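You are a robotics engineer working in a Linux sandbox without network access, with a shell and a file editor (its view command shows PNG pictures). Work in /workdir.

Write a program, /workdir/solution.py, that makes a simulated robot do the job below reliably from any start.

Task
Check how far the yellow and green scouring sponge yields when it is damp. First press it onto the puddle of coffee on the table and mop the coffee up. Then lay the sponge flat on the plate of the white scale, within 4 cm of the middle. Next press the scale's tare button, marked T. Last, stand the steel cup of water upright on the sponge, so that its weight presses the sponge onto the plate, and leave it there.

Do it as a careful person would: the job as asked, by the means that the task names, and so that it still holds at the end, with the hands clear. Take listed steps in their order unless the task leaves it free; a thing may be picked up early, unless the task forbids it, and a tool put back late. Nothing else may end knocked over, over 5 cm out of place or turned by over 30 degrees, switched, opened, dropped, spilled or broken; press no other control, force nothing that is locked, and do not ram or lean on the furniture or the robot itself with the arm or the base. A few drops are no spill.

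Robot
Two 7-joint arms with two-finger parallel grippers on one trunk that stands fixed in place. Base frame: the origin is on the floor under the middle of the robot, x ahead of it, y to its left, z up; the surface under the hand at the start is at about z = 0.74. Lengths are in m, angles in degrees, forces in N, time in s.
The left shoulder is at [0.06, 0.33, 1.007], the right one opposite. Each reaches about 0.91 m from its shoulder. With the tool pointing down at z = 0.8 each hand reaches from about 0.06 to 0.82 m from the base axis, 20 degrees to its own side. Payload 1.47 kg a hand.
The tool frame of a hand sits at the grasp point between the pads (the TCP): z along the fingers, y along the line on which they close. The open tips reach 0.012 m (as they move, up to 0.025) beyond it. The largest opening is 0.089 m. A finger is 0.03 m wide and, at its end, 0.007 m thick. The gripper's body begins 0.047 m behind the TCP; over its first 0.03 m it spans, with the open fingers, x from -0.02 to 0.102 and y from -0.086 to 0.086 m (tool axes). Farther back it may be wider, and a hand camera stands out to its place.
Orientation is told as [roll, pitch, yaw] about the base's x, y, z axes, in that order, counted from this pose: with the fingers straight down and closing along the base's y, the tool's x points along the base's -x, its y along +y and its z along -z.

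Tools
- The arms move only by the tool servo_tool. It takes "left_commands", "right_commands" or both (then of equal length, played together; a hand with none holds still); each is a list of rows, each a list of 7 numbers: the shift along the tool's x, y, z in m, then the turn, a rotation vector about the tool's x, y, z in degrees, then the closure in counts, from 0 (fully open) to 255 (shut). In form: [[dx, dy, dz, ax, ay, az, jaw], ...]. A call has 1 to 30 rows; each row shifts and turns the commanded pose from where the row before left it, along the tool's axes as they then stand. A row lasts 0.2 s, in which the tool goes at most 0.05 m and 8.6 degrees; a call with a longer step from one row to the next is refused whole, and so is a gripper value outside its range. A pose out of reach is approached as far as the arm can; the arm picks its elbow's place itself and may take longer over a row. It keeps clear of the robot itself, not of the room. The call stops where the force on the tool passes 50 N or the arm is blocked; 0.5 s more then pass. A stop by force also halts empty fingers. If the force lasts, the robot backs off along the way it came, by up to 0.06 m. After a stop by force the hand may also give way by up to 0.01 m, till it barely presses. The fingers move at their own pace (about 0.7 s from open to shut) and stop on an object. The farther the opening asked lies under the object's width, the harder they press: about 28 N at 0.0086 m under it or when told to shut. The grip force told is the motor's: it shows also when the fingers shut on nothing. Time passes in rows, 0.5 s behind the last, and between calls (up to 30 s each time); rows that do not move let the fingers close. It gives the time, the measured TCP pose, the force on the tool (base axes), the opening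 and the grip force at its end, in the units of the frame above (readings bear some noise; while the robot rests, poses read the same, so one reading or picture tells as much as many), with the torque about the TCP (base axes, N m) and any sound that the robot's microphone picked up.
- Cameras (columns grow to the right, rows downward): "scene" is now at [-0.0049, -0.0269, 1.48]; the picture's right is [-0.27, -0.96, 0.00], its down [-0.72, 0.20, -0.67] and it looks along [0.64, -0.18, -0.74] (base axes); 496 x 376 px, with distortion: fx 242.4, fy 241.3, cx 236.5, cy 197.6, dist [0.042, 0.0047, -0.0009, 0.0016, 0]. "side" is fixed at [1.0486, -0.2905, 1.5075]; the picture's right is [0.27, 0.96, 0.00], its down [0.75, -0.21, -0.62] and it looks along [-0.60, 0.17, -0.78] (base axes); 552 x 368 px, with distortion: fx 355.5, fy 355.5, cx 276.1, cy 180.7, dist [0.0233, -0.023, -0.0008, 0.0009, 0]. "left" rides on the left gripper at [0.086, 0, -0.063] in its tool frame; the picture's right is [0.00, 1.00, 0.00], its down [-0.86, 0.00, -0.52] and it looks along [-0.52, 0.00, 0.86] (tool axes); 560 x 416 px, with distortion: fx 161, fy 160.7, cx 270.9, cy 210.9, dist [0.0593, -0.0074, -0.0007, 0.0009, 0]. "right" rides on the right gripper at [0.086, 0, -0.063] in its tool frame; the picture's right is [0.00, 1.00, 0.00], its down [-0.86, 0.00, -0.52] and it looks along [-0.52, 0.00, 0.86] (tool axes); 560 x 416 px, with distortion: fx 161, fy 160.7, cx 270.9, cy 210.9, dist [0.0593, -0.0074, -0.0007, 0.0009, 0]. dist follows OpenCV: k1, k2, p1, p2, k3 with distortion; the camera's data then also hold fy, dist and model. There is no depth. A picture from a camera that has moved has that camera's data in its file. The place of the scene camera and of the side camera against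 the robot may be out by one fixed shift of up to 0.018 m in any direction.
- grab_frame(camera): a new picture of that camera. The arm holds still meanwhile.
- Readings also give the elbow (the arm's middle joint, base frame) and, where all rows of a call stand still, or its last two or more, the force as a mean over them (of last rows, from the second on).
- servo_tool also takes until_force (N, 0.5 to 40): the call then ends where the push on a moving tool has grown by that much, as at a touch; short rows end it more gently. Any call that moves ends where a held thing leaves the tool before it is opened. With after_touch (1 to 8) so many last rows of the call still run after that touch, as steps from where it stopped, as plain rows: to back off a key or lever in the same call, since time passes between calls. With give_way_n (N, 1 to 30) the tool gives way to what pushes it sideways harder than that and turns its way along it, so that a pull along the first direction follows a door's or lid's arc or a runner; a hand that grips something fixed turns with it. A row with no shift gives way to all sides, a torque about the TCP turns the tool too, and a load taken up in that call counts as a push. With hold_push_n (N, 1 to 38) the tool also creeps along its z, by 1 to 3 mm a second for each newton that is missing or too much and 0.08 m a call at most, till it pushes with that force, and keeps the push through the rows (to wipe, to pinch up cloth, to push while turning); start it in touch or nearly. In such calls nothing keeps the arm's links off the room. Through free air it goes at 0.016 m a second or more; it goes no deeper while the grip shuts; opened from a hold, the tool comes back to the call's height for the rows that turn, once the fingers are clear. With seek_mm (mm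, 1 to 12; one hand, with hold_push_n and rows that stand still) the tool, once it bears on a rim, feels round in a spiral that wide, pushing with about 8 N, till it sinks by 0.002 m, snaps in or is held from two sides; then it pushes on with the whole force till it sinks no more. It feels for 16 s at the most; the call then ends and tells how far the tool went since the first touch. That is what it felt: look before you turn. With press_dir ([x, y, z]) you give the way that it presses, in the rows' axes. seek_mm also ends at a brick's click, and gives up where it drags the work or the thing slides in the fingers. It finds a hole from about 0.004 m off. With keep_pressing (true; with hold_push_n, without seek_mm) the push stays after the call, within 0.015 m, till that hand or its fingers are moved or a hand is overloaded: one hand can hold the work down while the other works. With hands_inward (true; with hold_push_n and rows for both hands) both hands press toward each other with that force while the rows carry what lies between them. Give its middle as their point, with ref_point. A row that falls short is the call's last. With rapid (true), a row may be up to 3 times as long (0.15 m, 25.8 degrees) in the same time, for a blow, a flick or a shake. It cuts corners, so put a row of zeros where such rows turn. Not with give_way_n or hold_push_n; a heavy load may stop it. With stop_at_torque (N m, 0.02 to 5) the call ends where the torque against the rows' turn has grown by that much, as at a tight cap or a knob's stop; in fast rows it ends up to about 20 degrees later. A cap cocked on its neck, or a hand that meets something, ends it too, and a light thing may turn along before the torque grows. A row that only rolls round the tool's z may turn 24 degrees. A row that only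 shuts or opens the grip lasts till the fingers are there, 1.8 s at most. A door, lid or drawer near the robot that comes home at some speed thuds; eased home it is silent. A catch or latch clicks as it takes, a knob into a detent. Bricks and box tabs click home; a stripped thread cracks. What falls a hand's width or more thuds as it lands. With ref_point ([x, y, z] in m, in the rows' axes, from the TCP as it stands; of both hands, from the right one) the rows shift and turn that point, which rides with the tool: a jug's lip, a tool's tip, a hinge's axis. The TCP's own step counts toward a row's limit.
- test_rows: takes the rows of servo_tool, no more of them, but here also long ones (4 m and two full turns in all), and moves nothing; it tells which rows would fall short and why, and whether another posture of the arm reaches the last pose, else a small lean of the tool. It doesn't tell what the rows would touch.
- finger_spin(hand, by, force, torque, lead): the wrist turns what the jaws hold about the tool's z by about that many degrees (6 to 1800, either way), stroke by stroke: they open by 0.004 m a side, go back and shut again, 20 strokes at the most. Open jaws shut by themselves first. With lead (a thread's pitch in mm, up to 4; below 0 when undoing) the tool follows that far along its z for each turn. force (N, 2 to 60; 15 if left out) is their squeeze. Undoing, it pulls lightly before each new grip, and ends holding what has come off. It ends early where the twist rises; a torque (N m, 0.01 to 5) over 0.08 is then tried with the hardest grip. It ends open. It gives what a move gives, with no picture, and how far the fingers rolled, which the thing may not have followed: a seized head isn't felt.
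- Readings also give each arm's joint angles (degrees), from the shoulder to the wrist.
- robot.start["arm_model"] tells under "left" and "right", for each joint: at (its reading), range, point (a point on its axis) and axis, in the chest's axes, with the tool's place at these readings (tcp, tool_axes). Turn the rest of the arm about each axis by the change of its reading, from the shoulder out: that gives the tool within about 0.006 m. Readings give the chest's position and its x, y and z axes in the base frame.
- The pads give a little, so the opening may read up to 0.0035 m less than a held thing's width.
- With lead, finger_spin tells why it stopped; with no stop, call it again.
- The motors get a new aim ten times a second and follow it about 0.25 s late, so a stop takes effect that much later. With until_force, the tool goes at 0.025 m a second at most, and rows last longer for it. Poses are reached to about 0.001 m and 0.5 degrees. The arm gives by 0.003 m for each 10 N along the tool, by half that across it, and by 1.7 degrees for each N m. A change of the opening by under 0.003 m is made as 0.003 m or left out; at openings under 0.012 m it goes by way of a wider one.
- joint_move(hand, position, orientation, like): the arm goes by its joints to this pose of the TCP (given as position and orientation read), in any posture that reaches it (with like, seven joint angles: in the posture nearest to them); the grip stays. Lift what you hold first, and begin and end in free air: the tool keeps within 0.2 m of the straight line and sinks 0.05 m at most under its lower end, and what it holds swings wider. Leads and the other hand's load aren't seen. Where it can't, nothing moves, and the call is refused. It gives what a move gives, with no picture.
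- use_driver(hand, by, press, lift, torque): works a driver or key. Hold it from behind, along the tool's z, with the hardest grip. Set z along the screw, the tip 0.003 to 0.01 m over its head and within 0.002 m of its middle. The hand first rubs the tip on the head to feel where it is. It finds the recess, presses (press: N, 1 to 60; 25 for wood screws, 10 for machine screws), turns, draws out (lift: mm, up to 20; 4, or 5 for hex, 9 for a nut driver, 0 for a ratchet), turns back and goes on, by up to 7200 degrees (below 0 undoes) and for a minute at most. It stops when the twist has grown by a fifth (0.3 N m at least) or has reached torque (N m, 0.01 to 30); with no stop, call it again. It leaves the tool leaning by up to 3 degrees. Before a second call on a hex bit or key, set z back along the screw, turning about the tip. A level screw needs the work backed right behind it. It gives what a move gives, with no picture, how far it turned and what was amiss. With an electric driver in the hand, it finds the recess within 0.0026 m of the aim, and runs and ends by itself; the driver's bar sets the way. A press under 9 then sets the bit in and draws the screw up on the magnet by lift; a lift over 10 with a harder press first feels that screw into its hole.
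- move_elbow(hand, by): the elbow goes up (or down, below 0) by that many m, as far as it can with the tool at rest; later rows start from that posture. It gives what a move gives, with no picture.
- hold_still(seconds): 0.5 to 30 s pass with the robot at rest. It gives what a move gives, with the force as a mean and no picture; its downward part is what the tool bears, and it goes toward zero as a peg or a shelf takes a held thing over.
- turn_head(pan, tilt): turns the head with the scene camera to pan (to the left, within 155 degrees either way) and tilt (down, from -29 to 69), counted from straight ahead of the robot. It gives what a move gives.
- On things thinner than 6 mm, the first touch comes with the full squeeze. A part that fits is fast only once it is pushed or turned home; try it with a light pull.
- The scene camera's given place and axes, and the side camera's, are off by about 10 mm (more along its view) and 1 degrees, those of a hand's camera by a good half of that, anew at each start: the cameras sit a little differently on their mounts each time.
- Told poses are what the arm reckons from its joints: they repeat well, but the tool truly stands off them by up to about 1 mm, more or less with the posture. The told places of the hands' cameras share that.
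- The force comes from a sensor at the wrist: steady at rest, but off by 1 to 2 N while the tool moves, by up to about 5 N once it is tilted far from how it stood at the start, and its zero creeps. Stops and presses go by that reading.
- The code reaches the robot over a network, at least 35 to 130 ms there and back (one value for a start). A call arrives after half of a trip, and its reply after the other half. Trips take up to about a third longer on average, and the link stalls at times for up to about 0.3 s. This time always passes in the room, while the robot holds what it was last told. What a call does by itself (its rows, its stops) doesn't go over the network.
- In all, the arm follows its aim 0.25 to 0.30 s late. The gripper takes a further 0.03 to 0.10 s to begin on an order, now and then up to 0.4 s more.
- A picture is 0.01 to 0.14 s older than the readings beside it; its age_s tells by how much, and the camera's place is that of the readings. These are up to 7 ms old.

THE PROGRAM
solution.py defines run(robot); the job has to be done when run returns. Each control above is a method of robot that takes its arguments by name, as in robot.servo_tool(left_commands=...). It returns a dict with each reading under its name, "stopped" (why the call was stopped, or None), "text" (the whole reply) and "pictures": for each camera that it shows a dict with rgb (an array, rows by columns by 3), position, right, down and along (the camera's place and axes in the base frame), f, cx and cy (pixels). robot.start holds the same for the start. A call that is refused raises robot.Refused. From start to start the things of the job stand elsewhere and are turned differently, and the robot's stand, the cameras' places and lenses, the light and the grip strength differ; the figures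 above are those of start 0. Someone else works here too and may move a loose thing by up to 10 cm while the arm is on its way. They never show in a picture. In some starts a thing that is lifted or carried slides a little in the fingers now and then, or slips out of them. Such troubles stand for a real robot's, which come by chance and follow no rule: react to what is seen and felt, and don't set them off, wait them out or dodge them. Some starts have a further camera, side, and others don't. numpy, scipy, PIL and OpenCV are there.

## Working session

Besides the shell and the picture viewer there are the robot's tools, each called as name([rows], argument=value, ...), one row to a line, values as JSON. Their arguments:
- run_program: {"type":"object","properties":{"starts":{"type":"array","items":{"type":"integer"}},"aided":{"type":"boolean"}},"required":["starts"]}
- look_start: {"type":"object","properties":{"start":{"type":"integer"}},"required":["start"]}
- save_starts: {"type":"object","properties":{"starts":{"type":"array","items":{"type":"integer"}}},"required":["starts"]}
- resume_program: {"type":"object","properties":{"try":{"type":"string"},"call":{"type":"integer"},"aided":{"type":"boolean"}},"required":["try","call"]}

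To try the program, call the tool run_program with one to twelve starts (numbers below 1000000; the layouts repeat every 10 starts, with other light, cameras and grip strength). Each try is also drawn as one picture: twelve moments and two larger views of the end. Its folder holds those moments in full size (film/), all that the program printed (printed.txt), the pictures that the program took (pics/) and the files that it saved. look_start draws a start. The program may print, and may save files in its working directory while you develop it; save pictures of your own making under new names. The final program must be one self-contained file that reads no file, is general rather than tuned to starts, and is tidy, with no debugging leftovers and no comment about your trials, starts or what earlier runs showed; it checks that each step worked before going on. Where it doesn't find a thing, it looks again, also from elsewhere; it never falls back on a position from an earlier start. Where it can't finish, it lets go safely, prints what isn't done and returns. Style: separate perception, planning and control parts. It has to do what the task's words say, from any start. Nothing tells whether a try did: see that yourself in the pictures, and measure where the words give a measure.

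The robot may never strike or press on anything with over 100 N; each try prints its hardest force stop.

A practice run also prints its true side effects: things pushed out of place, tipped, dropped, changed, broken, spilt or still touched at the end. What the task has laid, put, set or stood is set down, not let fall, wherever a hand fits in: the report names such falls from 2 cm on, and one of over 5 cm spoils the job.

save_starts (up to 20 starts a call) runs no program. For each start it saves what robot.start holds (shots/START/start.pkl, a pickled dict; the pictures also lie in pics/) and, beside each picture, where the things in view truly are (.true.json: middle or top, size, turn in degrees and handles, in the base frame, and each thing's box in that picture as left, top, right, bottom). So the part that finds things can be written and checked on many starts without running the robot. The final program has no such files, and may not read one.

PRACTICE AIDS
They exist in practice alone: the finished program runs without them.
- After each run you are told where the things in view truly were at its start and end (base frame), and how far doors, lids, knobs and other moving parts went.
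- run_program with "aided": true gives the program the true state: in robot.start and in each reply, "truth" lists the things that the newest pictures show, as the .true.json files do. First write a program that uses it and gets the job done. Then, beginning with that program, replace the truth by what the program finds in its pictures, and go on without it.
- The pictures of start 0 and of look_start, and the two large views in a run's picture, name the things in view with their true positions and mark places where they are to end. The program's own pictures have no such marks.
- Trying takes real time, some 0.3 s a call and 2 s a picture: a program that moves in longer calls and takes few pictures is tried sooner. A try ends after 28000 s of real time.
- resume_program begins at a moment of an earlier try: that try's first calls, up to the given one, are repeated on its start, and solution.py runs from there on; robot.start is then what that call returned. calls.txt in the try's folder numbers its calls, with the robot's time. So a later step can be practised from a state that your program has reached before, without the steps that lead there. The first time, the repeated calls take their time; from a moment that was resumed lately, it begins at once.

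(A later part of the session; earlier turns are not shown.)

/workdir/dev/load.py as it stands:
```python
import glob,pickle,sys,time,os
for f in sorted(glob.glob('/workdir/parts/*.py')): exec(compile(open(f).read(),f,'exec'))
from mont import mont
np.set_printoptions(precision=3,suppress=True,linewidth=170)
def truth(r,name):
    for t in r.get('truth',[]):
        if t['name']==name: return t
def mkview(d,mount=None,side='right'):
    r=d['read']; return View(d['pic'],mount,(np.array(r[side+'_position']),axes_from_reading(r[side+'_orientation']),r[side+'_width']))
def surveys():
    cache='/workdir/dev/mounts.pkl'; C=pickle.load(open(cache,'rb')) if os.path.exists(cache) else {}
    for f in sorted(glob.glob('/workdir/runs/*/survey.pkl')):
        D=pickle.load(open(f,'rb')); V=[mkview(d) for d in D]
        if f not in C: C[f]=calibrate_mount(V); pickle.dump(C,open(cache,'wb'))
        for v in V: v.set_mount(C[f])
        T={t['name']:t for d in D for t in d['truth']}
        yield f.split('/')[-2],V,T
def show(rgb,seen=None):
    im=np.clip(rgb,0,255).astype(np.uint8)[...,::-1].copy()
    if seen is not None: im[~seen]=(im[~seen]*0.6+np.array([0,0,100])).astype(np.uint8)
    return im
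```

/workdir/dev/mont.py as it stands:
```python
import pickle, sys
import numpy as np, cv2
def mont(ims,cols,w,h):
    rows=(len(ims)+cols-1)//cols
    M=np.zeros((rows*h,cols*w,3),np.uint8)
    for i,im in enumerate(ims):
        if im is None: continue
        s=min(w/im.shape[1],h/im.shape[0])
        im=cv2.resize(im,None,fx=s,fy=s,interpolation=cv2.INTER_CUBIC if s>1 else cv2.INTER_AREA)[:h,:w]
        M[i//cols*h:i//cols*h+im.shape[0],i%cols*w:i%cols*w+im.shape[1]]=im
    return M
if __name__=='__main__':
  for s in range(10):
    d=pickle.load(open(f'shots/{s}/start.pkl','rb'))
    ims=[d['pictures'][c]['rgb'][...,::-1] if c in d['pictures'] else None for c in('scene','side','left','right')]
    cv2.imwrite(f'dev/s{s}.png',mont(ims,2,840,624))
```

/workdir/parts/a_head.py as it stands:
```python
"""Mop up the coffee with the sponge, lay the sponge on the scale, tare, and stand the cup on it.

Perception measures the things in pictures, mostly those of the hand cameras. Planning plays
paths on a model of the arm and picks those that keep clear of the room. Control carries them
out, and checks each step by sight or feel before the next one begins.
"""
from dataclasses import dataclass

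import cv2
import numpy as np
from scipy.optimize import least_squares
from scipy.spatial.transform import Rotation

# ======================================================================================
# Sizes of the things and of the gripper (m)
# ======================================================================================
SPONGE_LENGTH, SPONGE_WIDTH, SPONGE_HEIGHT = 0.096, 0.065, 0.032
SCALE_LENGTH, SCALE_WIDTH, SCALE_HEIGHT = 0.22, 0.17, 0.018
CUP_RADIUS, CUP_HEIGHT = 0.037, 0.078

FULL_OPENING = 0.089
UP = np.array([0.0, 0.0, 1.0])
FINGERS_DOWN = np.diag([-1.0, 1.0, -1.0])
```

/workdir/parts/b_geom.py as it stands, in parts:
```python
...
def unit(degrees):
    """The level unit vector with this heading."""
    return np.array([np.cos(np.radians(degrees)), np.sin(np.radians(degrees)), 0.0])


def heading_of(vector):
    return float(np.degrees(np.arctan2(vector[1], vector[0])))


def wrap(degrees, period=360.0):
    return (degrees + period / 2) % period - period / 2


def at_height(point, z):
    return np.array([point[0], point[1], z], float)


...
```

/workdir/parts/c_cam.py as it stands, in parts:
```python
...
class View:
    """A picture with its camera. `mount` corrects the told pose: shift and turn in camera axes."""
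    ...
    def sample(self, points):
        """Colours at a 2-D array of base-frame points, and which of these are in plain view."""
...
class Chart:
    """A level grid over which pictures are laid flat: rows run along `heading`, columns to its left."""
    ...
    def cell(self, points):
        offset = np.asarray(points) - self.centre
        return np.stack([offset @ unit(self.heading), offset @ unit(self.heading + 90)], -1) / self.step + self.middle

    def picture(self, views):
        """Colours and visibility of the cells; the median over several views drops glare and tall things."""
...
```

View /workdir/dev/v.png

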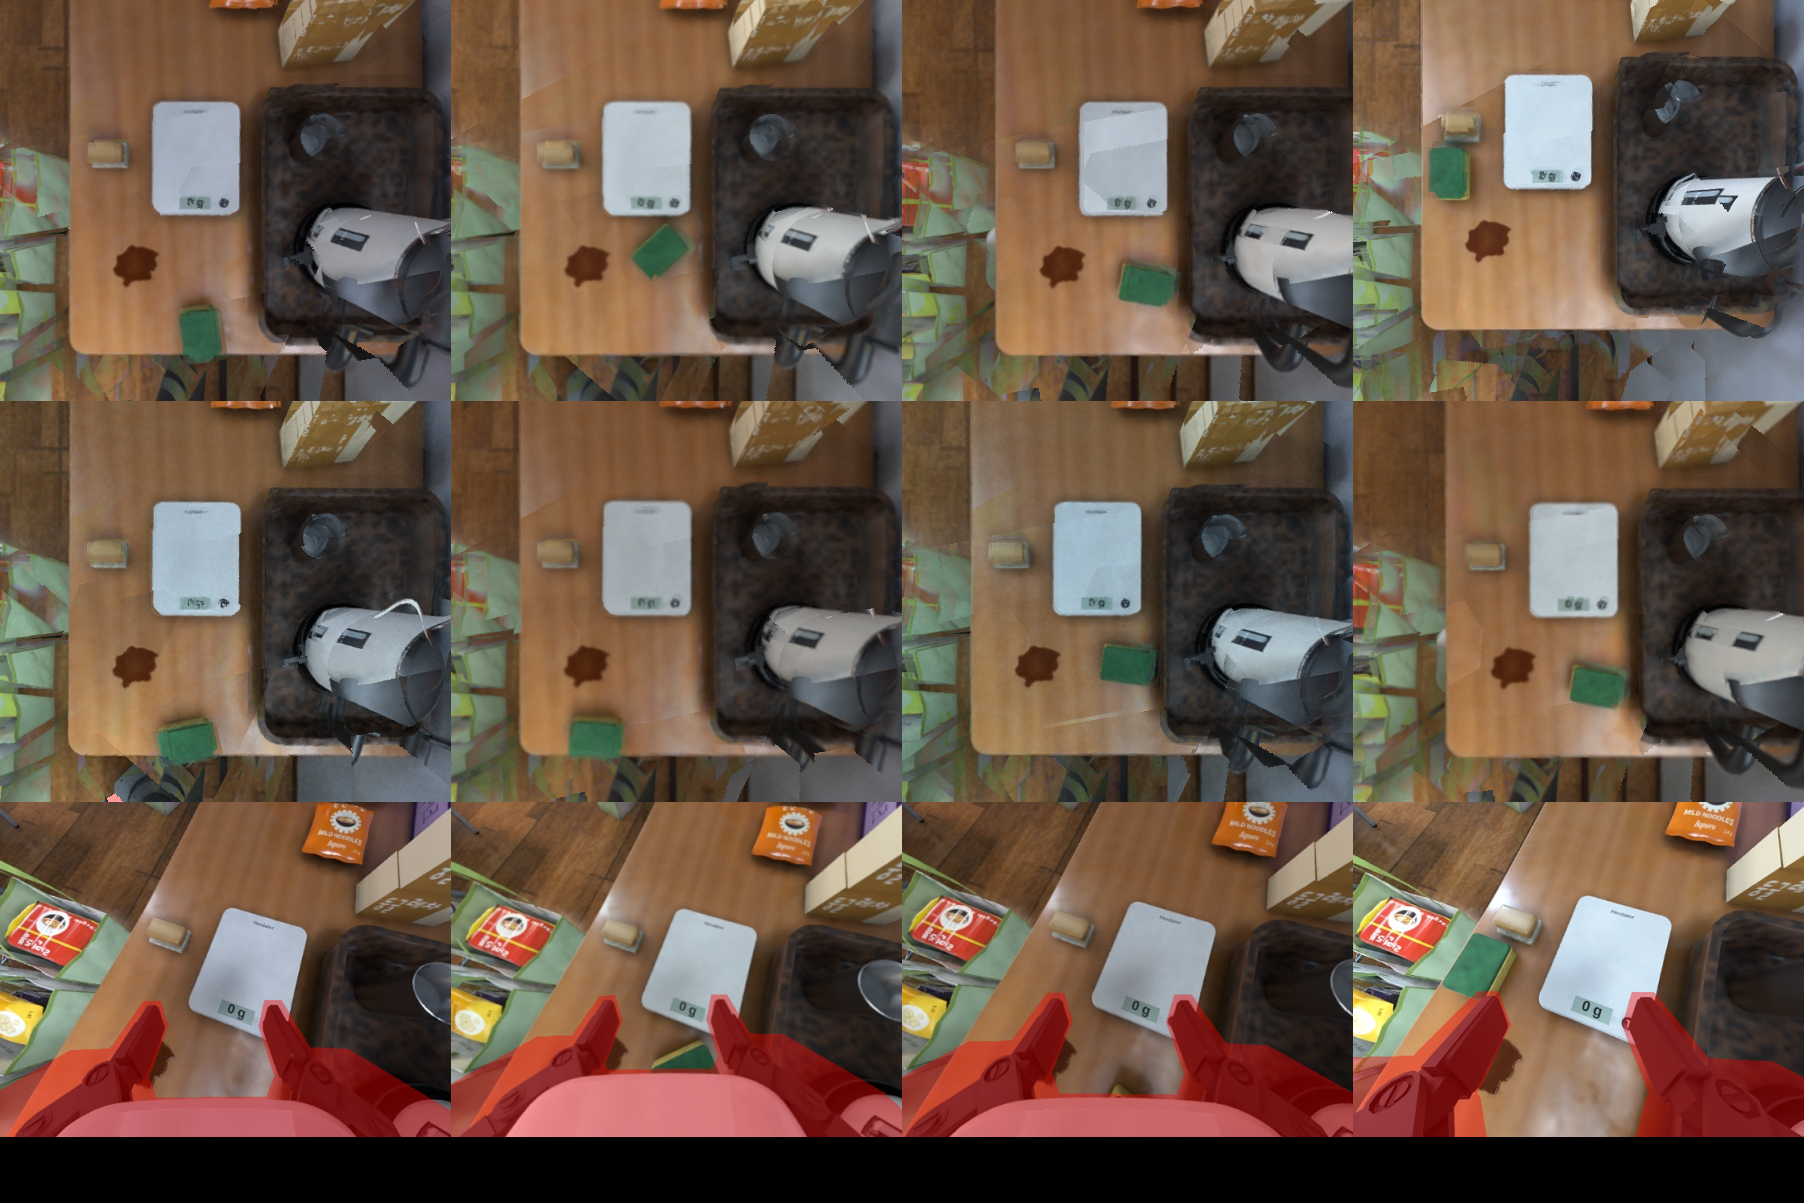

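```bash
cd /workdir; cat > dev/t1.py <<'E'
from load import *
S=list(surveys()); m0=pickle.load(open('dev/mounts.pkl','rb'))['/workdir/runs/007_start0/survey.pkl']
ims=[]
for n in 'hjkmtu':
    v=View(pickle.load(open(f'runs/005_start0/{n}.pkl','rb'))['pictures']['right'],m0)
    c,s=Chart([0.69,-0.09,0.759],0.06,0.2,0.0005).picture([v]); ims.append(show(c)[::-1,::-1])
A=mont(ims,3,600,182)
ims=[]
for n,V,T in S[:12:2]:
  for i in (2,4,5):
    c,s=Chart(at_height(T['steel cup']['centre'],0.826),0.12,0.12,0.0006).picture([V[i]]); ims.append(show(c*1.6,s)[::-1,::-1])
for n in 'mnopqrst':
    v=View(pickle.load(open(f'runs/005_start0/{n}.pkl','rb'))['pictures']['right'],m0)
    p={'q':[0.8,-0.299,0.896],'r':[0.799,-0.09,0.896],'s':[0.799,-0.09,0.868],'t':[0.798,-0.088,0.868]}.get(n,[0.8,-0.3,0.826])
    c,s=Chart(p,0.12,0.12,0.0006).picture([v]); ims.append(show(c*1.6)[::-1,::-1])
for im in ims:
    for a in range(0,360,45): cv2.circle(im,(int(round(100+61.7*np.cos(np.radians(a)))),int(round(100+61.7*np.sin(np.radians(a))))),1,(0,0,255),-1)
cv2.imwrite('dev/v.png',np.vstack([A,mont(ims,9,200,200)]))
E
python3 dev/t1.py
```

```text
Traceback (most recent call last):
  File "/workdir/dev/t1.py", line 17, in <module>
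    for a in range(0,360,45): cv2.circle(im,(int(round(100+61.7*np.cos(np.radians(a)))),int(round(100+61.7*np.sin(np.radians(a))))),1,(0,0,255),-1)
                              ~~~~~~~~~~^^^^^^^^^^^^^^^^^^^^^^^^^^^^^^^^^^^^^^^^^^^^^^^^^^^^^^^^^^^^^^^^^^^^^^^^^^^^^^^^^^^^^^^^^^^^^^^^^^^^^^^^^^^
cv2.error: OpenCV(4.12.0) :-1: error: (-5:Bad argument) in function 'circle'
> Overload resolution failed:
>  - Layout of the output array img is incompatible with cv::Mat
>  - Expected Ptr<cv::UMat> for argument 'img'
```

View /workdir/dev/v.png

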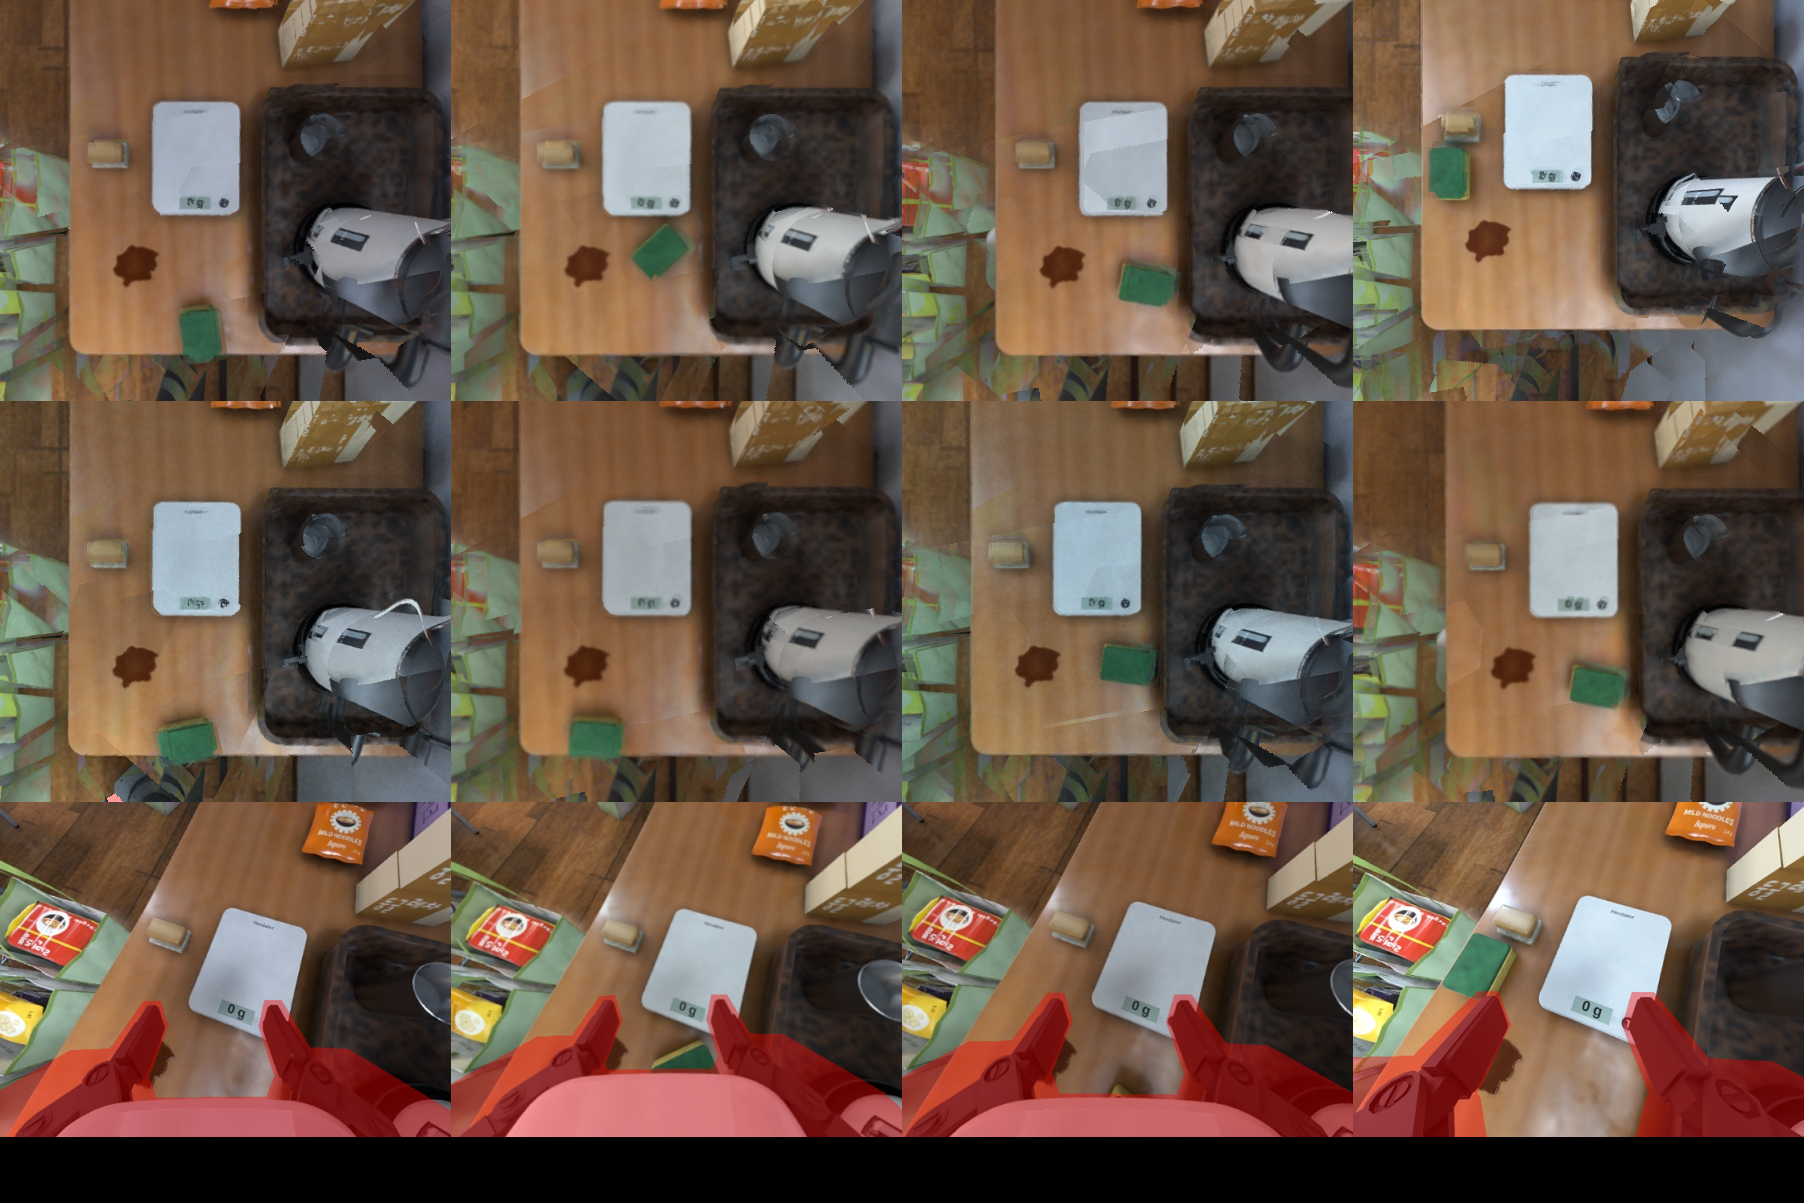

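```bash
cd /workdir; sed -i 's/^for im in ims:/ims=[np.ascontiguousarray(i) for i in ims]\nfor im in ims:/' dev/t1.py; python3 dev/t1.py && echo ok
```

```text
ok
```

View /workdir/dev/v.png

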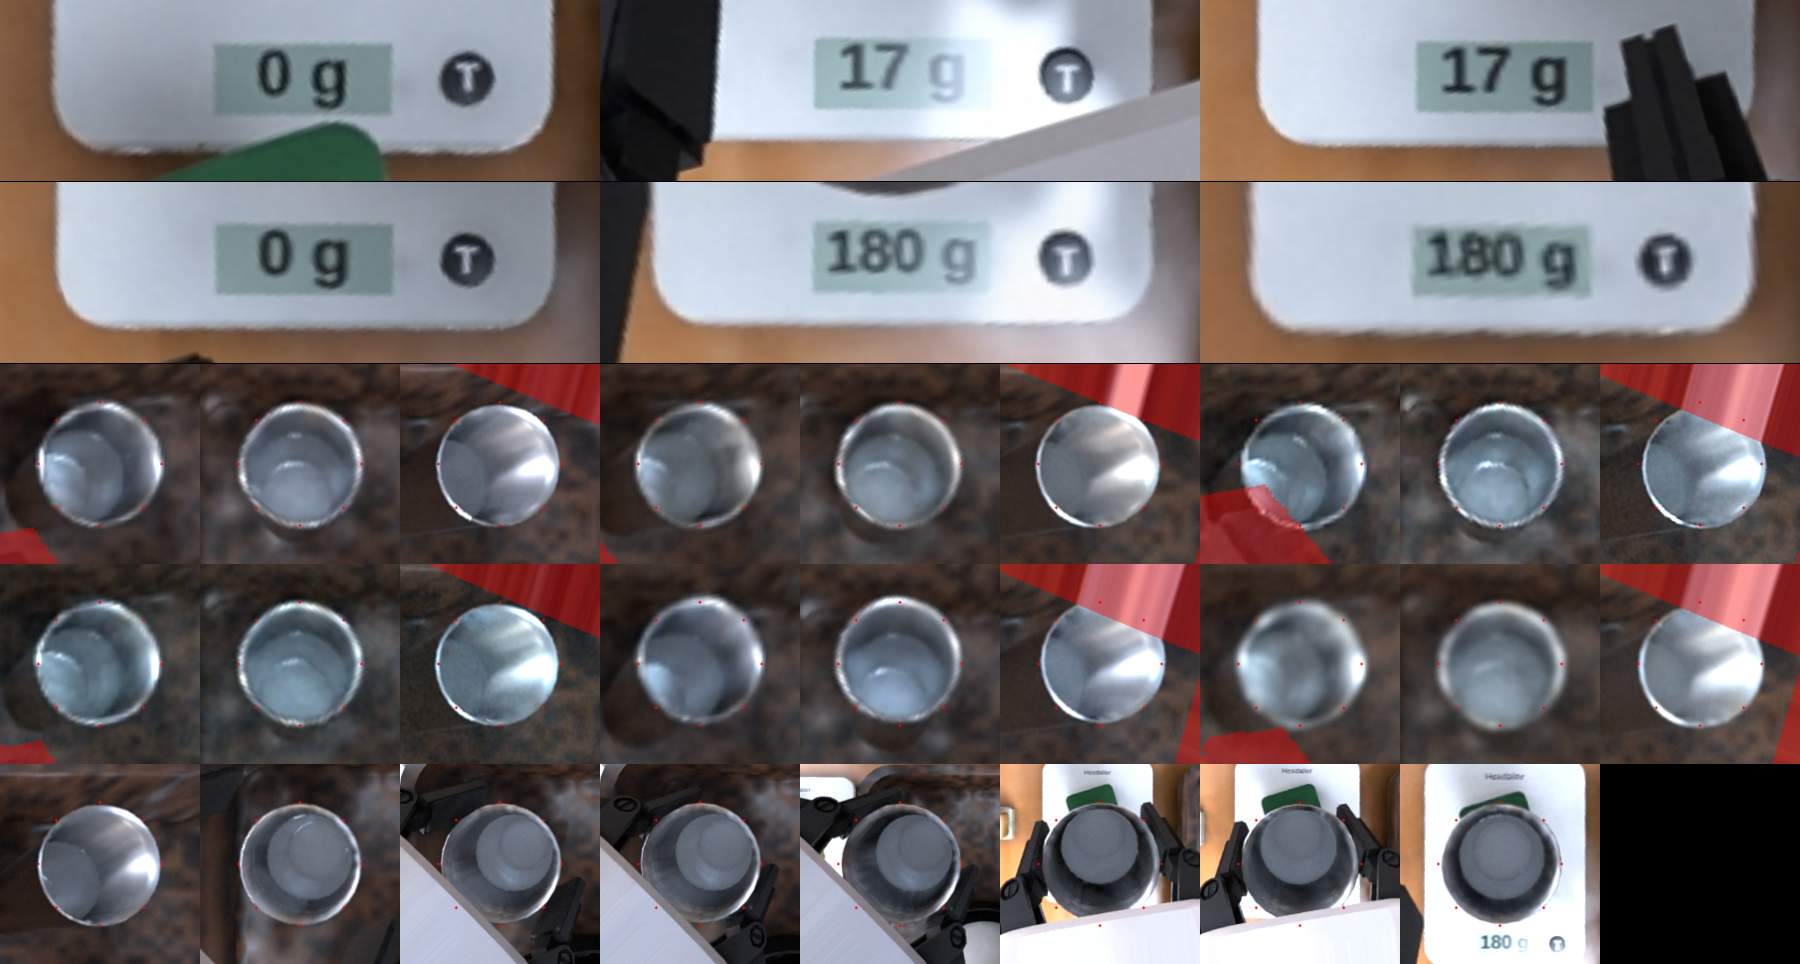

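```bash
cd /workdir; python3 - <<'E'
import re
s=open('parts/a_head.py').read()
a=s.index('SPONGE_LENGTH'); b=s.index('FULL_OPENING')
s=s[:a]+'''SPONGE_LENGTH, SPONGE_WIDTH, SPONGE_HEIGHT = 0.096, 0.065, 0.032
SCALE_LENGTH, SCALE_WIDTH, SCALE_HEIGHT = 0.22, 0.17, 0.018
PLATE_SETBACK, PANEL_SETBACK = 0.018, -0.086    # from the scale's middle, away from its display
BUTTON_ASIDE, BUTTON_RADIUS, BUTTON_HEIGHT = -0.055, 0.009, 0.003
CUP_RADIUS, CUP_HEIGHT = 0.036, 0.078
TRAY_RIM_HEIGHT = 0.055
KETTLE_HEIGHT = 0.22                            # of its lid's edge over the table
ROUGH_TABLE_HEIGHT = 0.74

'''+s[b:]
open('parts/a_head.py','w').write(s)
E
cat > parts/d_see.py <<'E'


# ======================================================================================
# Perception: outlines
# ======================================================================================
def lightness(colours):
    """Log of the blue channel, in which white and steel stand out from wood and wicker."""
    return np.log(colours[..., 2] + 12.0)


def greenness(colours):
    return np.log(colours[..., 1] + 8.0) - np.log(colours[..., 0] + 8.0)


def yellowness(colours):
    return 2 * np.log(colours[..., 1] + 8.0) - np.log(colours[..., 0] + 8.0) - np.log(colours[..., 2] + 8.0)


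def blurred(image, sigma):
    return cv2.GaussianBlur(image.astype(np.float32), (0, 0), sigma)


class Outline:
    """A level rounded rectangle, as points with outward normals; a circle if the corners meet."""

    def __init__(self, length, width, corner, count=72):
        angles = np.linspace(0, 2 * np.pi, 360, endpoint=False) + np.pi / 360
        normals = np.c_[np.cos(angles), np.sin(angles)]
        ring = np.sign(normals) * (np.array([length, width]) / 2 - corner) + corner * normals
        run = np.r_[0, np.cumsum(np.linalg.norm(np.diff(ring, axis=0, append=ring[:1]), axis=1))]
        at = np.linspace(0, run[-1], count, endpoint=False)
        self.points, self.normals = (
            np.c_[[np.interp(at, run[:-1], column, period=run[-1]) for column in table.T]].T
            for table in (ring, normals))
        self.radius = float(np.linalg.norm(ring, axis=1).max())
        self.round = length == width == 2 * corner

    def placed(self, centre, heading):
        axes = np.array([unit(heading), unit(heading + 90)])
        return centre + self.points @ axes, self.normals @ axes

    def search(self, views, chart, channel, softness, signed=True):
        """The best place and heading on the chart, and how well the edges agree there (0 to 1)."""
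        fields, weight = np.zeros((len(views), 2, *chart.shape), np.float32), np.zeros(chart.shape, np.float32)
        for field, view in zip(fields, views):
            colours, seen = view.sample(chart.points)
            seen = cv2.erode(seen.astype(np.uint8), np.ones((5, 5), np.uint8))
            slopes = np.array(np.gradient(blurred(channel(colours), 1.0)))
            field[:] = -slopes * seen / (np.hypot(*slopes) + softness)
            weight += seen
        if not signed:
            fields = np.stack([fields[:, 0] ** 2 - fields[:, 1] ** 2, 2 * fields[:, 0] * fields[:, 1]], 1)
        field = fields.sum(0)
        half = int(self.radius / chart.step) + 2
        best = (-1.0, None, None)
        for turn in (0,) if self.round else range(-90, 90, 3):
            points, normals = self.placed(np.zeros(3), turn)
            down, across = normals[:, 0], normals[:, 1]
            votes = (down, across) if signed else (down ** 2 - across ** 2, 2 * down * across)
            cells = tuple(np.round(points[:, :2] / chart.step).astype(int).T + half)
            sums = []
            for image, values in zip((*field, weight), (*votes, np.ones(len(points)))):
                kernel = np.zeros((2 * half + 1,) * 2, np.float32)
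                np.add.at(kernel, cells, values / len(points))
                sums.append(cv2.filter2D(image, -1, kernel, borderType=cv2.BORDER_CONSTANT))
            score = (sums[0] + sums[1]) / np.maximum(sums[2], 0.6 * len(views))
            if score.max() > best[0]:
                best = (float(score.max()), chart.point(*np.unravel_index(score.argmax(), chart.shape)),
                        chart.heading + turn)
        return best

    def _edges(self, view, centre, heading, channel, reach, signed):
        """Where the picture has its edge across each point of the outline."""
        points, normals = self.placed(centre, heading)
        offsets = np.linspace(-1.5 * reach, 1.5 * reach, 49)
        colours, seen = view.sample(points[:, None] + offsets[:, None] * normals[:, None])
        profile = cv2.GaussianBlur(channel(colours), (9, 3), sigmaX=2.0, sigmaY=0.8)
        fall = -np.gradient(profile, axis=1)[:, 8:-8]
        fall = fall if signed else np.abs(fall)
        peak = fall.argmax(1)
        found = seen[:, 8:-8].all(1) & (peak > 0) & (peak < fall.shape[1] - 1) & (fall.max(1) > 0.004)
        return found, points + offsets[8:-8][peak, None] * normals

    def fit(self, views, centre, heading, channel, reaches, height_slack, signed=True):
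        """Refine place, height and heading on the edges; also the share of the outline that fits."""
        expected_z, share = centre[2], 0.0
        for reach in reaches:
            index, edges, eyes = [], [], []
            for view in views:
                found, points = self._edges(view, centre, heading, channel, reach, signed)
                index += list(np.flatnonzero(found))
                edges += list(points[found])
                eyes += [view.position] * int(found.sum())
            if len(index) < 12:
                return centre, heading, 0.0
            eyes = np.array(eyes)
            rays = np.array(edges) - eyes

            def gaps(pose):
                points, normals = self.placed(pose[:3], 0.0 if self.round else pose[3] * 500)
                hits = eyes + rays * ((pose[2] - eyes[:, 2]) / rays[:, 2])[:, None]
                return ((hits - points[index]) * normals[index]).sum(1)

            pose = least_squares(lambda p: np.r_[gaps(p) / 0.001, (p[2] - expected_z) / height_slack],
                                 np.r_[centre, heading / 500], loss="cauchy", x_scale=0.001).x
            centre, heading = pose[:3], heading if self.round else pose[3] * 500
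            share = float((np.abs(gaps(pose)) < 0.0018).sum() / (len(self.points) * len(views)))
        return centre, heading, share


SCALE_OUTLINE = Outline(SCALE_LENGTH, SCALE_WIDTH, 0.02, 120)
BUTTON_OUTLINE = Outline(2 * BUTTON_RADIUS, 2 * BUTTON_RADIUS, BUTTON_RADIUS, 24)
SPONGE_OUTLINE = Outline(SPONGE_LENGTH, SPONGE_WIDTH, 0.007)
RIM_OUTLINE = Outline(2 * CUP_RADIUS, 2 * CUP_RADIUS, CUP_RADIUS)


# ======================================================================================
# Perception: the things
# ======================================================================================
@dataclass
class Scale:
    top: np.ndarray
    heading: float      # from the display toward the plate

    def point(self, back, left=0.0):
        return self.top + back * unit(self.heading) + left * unit(self.heading + 90)

    @property
    def plate(self):
        return self.point(PLATE_SETBACK)

    @property
    def display(self):
        return self.point(PANEL_SETBACK)

    @property
    def button(self):
        return self.point(PANEL_SETBACK, BUTTON_ASIDE) + BUTTON_HEIGHT * UP


@dataclass
class Sponge:
    top: np.ndarray
    heading: float      # of its long side


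def find_scale(views, near, span, height_slack=0.001, heading=None):
    """The white scale within `span` of `near`; its button tells the ends apart unless `heading` does."""
    score, top, turn = SCALE_OUTLINE.search(views, Chart(near, 2 * span + 0.3, 2 * span + 0.3, 0.004), lightness, 0.06)
    if score < 0.35:
        return None
    top, turn, share = SCALE_OUTLINE.fit(views, top, turn, lightness, (0.016, 0.008, 0.005), height_slack)
    if share < 0.25:
        return None
    if heading is not None:
        return Scale(top, heading + wrap(turn - heading, 180))
    ends = [Scale(top, wrap(turn + flip)) for flip in (0, 180)]
    shades = []
    for scale in ends:
        colours, seen = Chart(scale.display, 0.02, 0.13, 0.002, scale.heading).picture(views)
        shades.append(lightness(colours)[seen].mean() if seen.mean() > 0.3 else np.nan)
    return ends[int(np.argmin(shades))] if abs(shades[0] - shades[1]) > 0.04 else None


def find_button(view, scale):
    """The middle of the top of the dark round tare button."""
    def darkness(colours):
        return -lightness(colours)

    score, centre, _ = BUTTON_OUTLINE.search([view], Chart(scale.button, 0.05, 0.05, 0.001), darkness, 0.03)
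    if score < 0.4:
        return None
    centre, _, share = BUTTON_OUTLINE.fit([view], centre, 0.0, darkness, (0.003,), 0.0002)
    return centre if share > 0.6 else None


def count_digits(view, scale):
    """How many digits the display shows, from the width of its centred text; None if unreadable."""
    chart = Chart(scale.display, 0.012, 0.056, 0.0005, scale.heading)
    colours, seen = chart.picture([view])
    if not seen.all():
        return None
    shade = blurred(np.log(colours[..., 1] + 8.0), 1.0)
    ground = cv2.morphologyEx(shade, cv2.MORPH_CLOSE, np.ones((25, 25), np.uint8), borderType=cv2.BORDER_REPLICATE)
    ink = (ground - shade).max(0)
    if ink.max() < 0.25:
        return None
    marks = (np.flatnonzero(ink > 0.4 * ink.max()) - chart.middle[1]) * chart.step
    if abs(marks[0] + marks[-1]) > 0.008:
        return None
    return int(np.searchsorted([0.022, 0.0355, 0.0455], marks[-1] - marks[0]))


def find_sponge(views, near, span, height_slack=0.001):
    """The sponge lying flat within `span` of `near`, a point at about the height of its top."""
    chart = Chart(near, 2 * span + 0.13, 2 * span + 0.13, 0.002)
    colours, seen = chart.picture(views)
    hue, saturation, _ = cv2.split(cv2.cvtColor(blurred(colours, 1.0) / 255, cv2.COLOR_RGB2HSV))
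    for lowest, highest, channel in ((105, 185, greenness), (44, 75, yellowness)):
        mask = seen & (hue > lowest) & (hue < highest) & (saturation > 0.3)
        mask = cv2.morphologyEx(mask.astype(np.uint8), cv2.MORPH_OPEN, np.ones((5, 5), np.uint8))
        found = []
        for contour in cv2.findContours(mask, cv2.RETR_EXTERNAL, cv2.CHAIN_APPROX_SIMPLE)[0]:
            if not 0.45 < cv2.contourArea(contour) * chart.step ** 2 / (SPONGE_LENGTH * SPONGE_WIDTH) < 1.7:
                continue
            column, row = cv2.minAreaRect(contour)[0]
            score, top, heading = SPONGE_OUTLINE.search(
                views, Chart(chart.point(row, column), 0.17, 0.17, 0.002), channel, 0.03)
            top, heading, share = SPONGE_OUTLINE.fit(views, top, heading, channel, (0.008, 0.004), height_slack)
            if score > 0.35 and share > 0.3:
                found.append((score + share, Sponge(top, heading)))
        if found:
            return max(found, key=lambda entry: entry[0])[1]
    return None


def find_cup(views, near, span, on_dark=True):
    """The middle of the steel cup's rim within `span` of `near`, a point at about the rim's height."""
    best = (0.0, None)
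    for rise in (-0.008, 0.0, 0.008):
        chart = Chart(near + rise * UP, 2 * span + 0.09, 2 * span + 0.09, 0.002 if span > 0.05 else 0.001)
        score, rim, _ = RIM_OUTLINE.search(views, chart, lightness, 20 * chart.step, on_dark)
        best = max(best, (score, rim), key=lambda entry: entry[0])
    if best[0] < (0.3 if on_dark else 0.15):
        return None
    rim, _, share = RIM_OUTLINE.fit(views, best[1], 0.0, lightness, (0.005, 0.003), 0.005, on_dark)
    return rim if share > 0.3 else None


def find_coffee(views, near, span, known=None):
    """Points of the table that are under coffee, or None where the place isn't in view.

    Coffee is darker and redder than the wood round it. The puddle is the largest such patch that
    has bare wood on most sides; given `known`, its points, every patch near these counts.
    """
    chart = Chart(near, 2 * span, 2 * span, 0.002)
    colours, seen = chart.picture(views)
    colours = blurred(colours, 0.8) + 4
    red, green, blue = np.log(colours).transpose(2, 0, 1)
    wooden = seen & (red - green > 0.15) & (red - green < 0.6) & (green > blue) & (green > np.log(55))
    if wooden.sum() < 200:
        return None
    wood_green, wood_tint = np.median(green[wooden]), np.median((red - green)[wooden])
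    wet = seen & (green < wood_green - 0.35) & (red - green > wood_tint + 0.1) & (red - green < wood_tint + 0.7)
    wet = cv2.morphologyEx(wet.astype(np.uint8), cv2.MORPH_OPEN, np.ones((2, 2), np.uint8))
    if known is not None:
        was_wet = np.zeros(chart.shape, np.uint8)
        was_wet[tuple(np.clip(np.round(chart.cell(known)).astype(int), 0, np.array(chart.shape) - 1).T)] = 1
        if seen[was_wet > 0].mean() < 0.98:
            return None
        return chart.points[(wet > 0) & (cv2.dilate(was_wet, np.ones((11, 11), np.uint8)) > 0)]
    bare = seen & (green > wood_green - 0.3) & (red - green < wood_tint + 0.15)
    count, labels, stats, _ = cv2.connectedComponentsWithStats(wet)
    for label in sorted(range(1, count), key=lambda i: -stats[i, cv2.CC_STAT_AREA]):
        patch = (labels == label).astype(np.uint8)
        ring = cv2.dilate(patch, np.ones((15, 15), np.uint8)) > cv2.dilate(patch, np.ones((7, 7), np.uint8))
        if 0.0004 < patch.sum() * chart.step ** 2 < 0.03 and (bare & wooden)[ring].mean() > 0.55:
            return chart.points[patch > 0]
    return None


def find_kettle(views, near, span):
    """Spheres (x, y, z, radius) round the white kettle, the tall thing in the arm's way; `near` is on the table."""
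    def shade(view, points):
        colours, seen = view.sample(points)
        return np.where(seen, lightness(colours), np.nan)

    def radius_at(height):
        return 0.082 - 0.1 * height

    chart = Chart(near, 2 * span, 2 * span, 0.005)
    total, count = np.zeros(chart.shape), np.zeros(chart.shape)
    for view in views:
        toward = (view.position - chart.points) * [1, 1, 0]
        toward /= np.linalg.norm(toward, axis=-1, keepdims=True) + 1e-9
        aside = np.cross(UP, toward)
        for height in (0.07, 0.11, 0.15):
            axis, radius = chart.points + height * UP, radius_at(height)
            wall = shade(view, axis + radius * (0.8 * toward + 0.6 * aside))
            for side in (1, -1):
                flank = shade(view, axis + radius * (0.65 * toward + 0.76 * side * aside))
                beyond = shade(view, axis + (radius + 0.015) * side * aside)
                lid = shade(view, chart.points + KETTLE_HEIGHT * UP + 0.04 * (0.7 * toward + 0.7 * side * aside))
                for contrast in (flank - beyond, wall - lid):
                    total += np.nan_to_num(np.clip(contrast, -1.0, 1.0))
                    count += np.isfinite(contrast)
    score = blurred(total / np.maximum(count, 6 * len(views)), 1.0)
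    if score.max() < 0.45:
        return np.zeros((0, 4))
    foot = chart.point(*np.unravel_index(score.argmax(), chart.shape))
    spheres = [(*(foot + height * UP), radius_at(height) + 0.008) for height in (0.04, 0.08, 0.12, 0.16, 0.188)]
    spheres += [(*(foot + 0.045 * unit(turn) + (KETTLE_HEIGHT - 0.008) * UP), 0.025) for turn in range(0, 360, 40)]

    turns = np.arange(0, 360, 10)
    bow = [(0.085, 0.205), (0.105, 0.2), (0.12, 0.18), (0.123, 0.15), (0.12, 0.12)]
    handles = np.array([[foot + out * unit(turn) + height * UP for out, height in bow] for turn in turns])
    shades = np.concatenate([shade(view, handles) for view in views], 1)
    black = np.where(np.isnan(shades), 0.5, shades < np.log(95)).mean(1)
    for handle in handles[black >= black.max() - 0.08]:
        spheres += [(*point, 0.022) for point in handle]
    return np.array(spheres)
E
cat > dev/t2.py <<'E'
from load import *
import warnings
for n,V,T in surveys():
    t=time.time(); V5=V[:5]
    pan=np.array(T['packing scale pan']['top'])
    sc=find_scale(V5,np.array([0.7,-0.1,0.765]),0.3,0.02); tz=sc.top[2]-SCALE_HEIGHT
    s=f"{n[4:]:8s} scale {(sc.plate-pan)*1000} {sc.heading:.1f}"
    for i in (5,7):
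        s1=find_scale([V[i]],sc.top,0.1,heading=sc.heading)
        b=find_button(V[i],s1 or sc)
        s+=f" |{s1 and ((s1.plate-pan)*1000).round(1)} b {None if b is None else ((b-T['packing scale tare button']['handles'][0])*1000).round(1)} d {count_digits(V[i],s1 or sc)}"
    print(s)
    sp=find_sponge(V5,np.array([0.65,-0.1,tz+SPONGE_HEIGHT]),0.4); k=np.array(T['sponge']['corners']); e=max([k[1]-k[0],k[2]-k[1]],key=lambda v:np.hypot(*v[:2]))
    cup=find_cup(V5,np.array([0.7,-0.1,tz+0.082]),0.4); tc=at_height(T['steel cup']['centre'],0.826)
    c1=find_cup([V[4]],cup,0.1)
    w=find_coffee(V5,np.array([0.65,-0.1,tz]),0.4)
    K=find_kettle(V5,np.array([0.7,-0.1,tz]),0.45)
    print('     sponge',sp and ((sp.top-at_height(T['sponge']['centre'],0.772))*1000).round(1),sp and round(wrap(sp.heading-heading_of(e),180),1),'cup',((cup-tc)*1000).round(1),((c1-tc)*1000).round(1),'wet',len(w),w.mean(0)[:2],
      'kettle',((K[0,:2]-T['kettle base']['centre'][:2])*1000).round(),[round(heading_of(p[:3]-K[0,:3])) for p in K[14::5]],round(time.time()-t,1))
E
python3 dev/t2.py
```

```text
start0   scale [-0.428 -1.588 -1.985] -0.1 |[-0.1 -0.8 -2.5] b [-0.3 -0.1 -2.5] d 1 |[-0.1 -1.  -2.3] b [ 0.1 -0.4 -2.3] d 1
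     sponge [-1.9 -0.8 -6.9] -0.7 cup [-2.5  1.1  3.1] [-7.2  0.4 16.7] wet 1152 [0.574 0.032] kettle [218. 276.] [0, 10, 20, 30, 40, 70, 80, 90, 100, -110, -100, -90, -80, -30, -20, -10] 2.0
start1   scale [-1.358 -1.281 -1.061] -0.0 |[-1.5 -0.5 -2.7] b [-0.7 -0.  -2.7] d 1 |[-1.4 -0.4 -1.2] b [-0.3  0.4 -1.2] d 1
     sponge [  0.1  -1.7 -10.9] 0.7 cup [-3.6  2.7  4.7] [-9.7  1.6 24.9] wet 1155 [0.573 0.031] kettle [-2. -9.] [10, 20, 30] 1.8
start15  scale [-1.69  -0.279 -0.646] 0.0 |[-1.4  0.3 -1.6] b [-1.   0.6 -1.6] d 1 |[-1.4  0.  -1.4] b [-1.   0.6 -1.4] d 1
     sponge [-1.5 -2.6 -4.8] 0.6 cup [-3.6  3.6  4.6] [-8.3  4.8 18.9] wet 1125 [ 0.572 -0.018] kettle [ -2. -19.] [20, 30, 140, 150] 2.3
start17  scale [-0.196  0.288 -1.33 ] -0.0 |[ 0.1  0.8 -1.4] b [ 0.   1.2 -1.4] d 1 |[-0.   1.1 -1. ] b [ 0.1  1.8 -1. ] d 1
     sponge [ 1.5  1.1 -5.4] -0.2 cup [-3.   2.5  2.9] [-9.1  1.9 15.3] wet 1178 [0.624 0.033] kettle [  3. -14.] [20, 30, 40, 50, 150] 2.2
start2   scale [-0.436 -1.748  0.028] -0.3 |[-0.7 -1.6 -0.4] b [-1.  -0.5 -0.4] d 1 |[-0.2 -1.4 -0.1] b [-0.3 -0.3 -0.1] d 1
     sponge [-0.9  0.9 -4.8] 0.4 cup [-1.9  0.3  4.2] [-7.3  0.9 16.1] wet 1156 [0.574 0.033] kettle [213. 276.] [20, -110, -100, -90, -80, -20, -10] 2.1
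start3   scale [ 0.311 -1.974  1.174] -0.1 |[ 0.1 -0.5  0.1] b [0.5 0.7 0.1] d 1 |[ 0.6 -1.3 -0.2] b [ 1.  -0.2 -0.2] d 1
     sponge [-1.1  1.9 -8.6] -1.2 cup [-2.8  2.1  6.4] [-9.2  1.5 25.7] wet 1132 [0.575 0.031] kettle [ -2. -14.] [0, 10, 20, 30, 40] 2.0
start4   scale [ 0.845 -0.575 -2.545] -0.1 |[ 0.6 -0.4 -2.6] b [ 0.5  0.2 -2.6] d 1 |[ 0.9 -1.6 -1.8] b [ 0.9 -0.5 -1.8] d 1
     sponge [ 0.7 -2.1 -5.8] 0.1 cup [-1.3  1.4  2.2] [-5.7  0.7 16. ] wet 1175 [0.574 0.033] kettle [-2. -9.] [0, 10, 20, 30, 40, 150] 1.9
start5   scale [-2.869  0.574  0.067] 0.1 |[-2.8  0.7 -1.3] b [-2.5  1.3 -1.3] d 1 |[-2.3  0.7 -0.5] b [-1.3  1.2 -0.5] d 1
     sponge [-2.6 -2.3 -5.2] 0.9 cup [-4.9  5.3  5.3] [-10.8   6.8  23.4] wet 1120 [ 0.572 -0.017] kettle [208. 281.] [0, 10, 50, 80, -120, -110, -100, -90] 1.9
start6   scale [0.844 0.165 2.881] 0.1 |[1.3 0.6 1.3] b [1.4 1.4 1.3] d 1 |[1.1 0.9 1.7] b [1.3 1.9 1.7] d 1
     sponge [ 2.6 -1.1 -3.5] 0.4 cup [-2.5  3.2  7.5] [-8.4  3.  21.2] wet 1174 [0.626 0.032] kettle [  3. -14.] [10, 20, 30, 40, 50, 150] 1.8
start7   scale [ 0.159  0.222 -0.278] 0.0 |[ 0.4  0.3 -0.5] b [ 0.4  0.9 -0.5] d 1 |[ 0.2  0.3 -0.2] b [ 0.3  1.2 -0.2] d 1
     sponge [ 2.7  1.7 -6. ] -0.5 cup [-2.8  3.   5. ] [-8.9  2.4 19.1] wet 1163 [0.624 0.033] kettle [ 3. -9.] [0, 10, 20, 30, 40, 50, 150] 1.8
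start8   scale [-1.469 -3.152  0.75 ] -0.0 |[-0.8 -1.7 -0.5] b [ 0.1 -0.6 -0.5] d 1 |[-0.8 -2.  -0.4] b [ 0.1 -0.9 -0.4] d 1
     sponge [-3.7 -0.7 -9.5] -0.4 cup [-4.8  2.   6.6] [-11.4   1.   27.1] wet 1115 [0.573 0.029] kettle [ -2. -14.] [10, 20, 30] 1.9
start9   scale [-1.222 -0.35  -0.716] 0.1 |[-1.   0.4 -1.5] b [-0.9  0.7 -1.5] d 1 |[-1.3  0.1 -0.8] b [-1.   0.9 -0.8] d 1
     sponge [-2.2 -1.2 -5.9] -0.5 cup [-3.1  2.8  5.2] [-7.5  2.1 18.9] wet 1163 [0.572 0.032] kettle [-2. -9.] [0, 10, 20, 30, 40] 2.0
```

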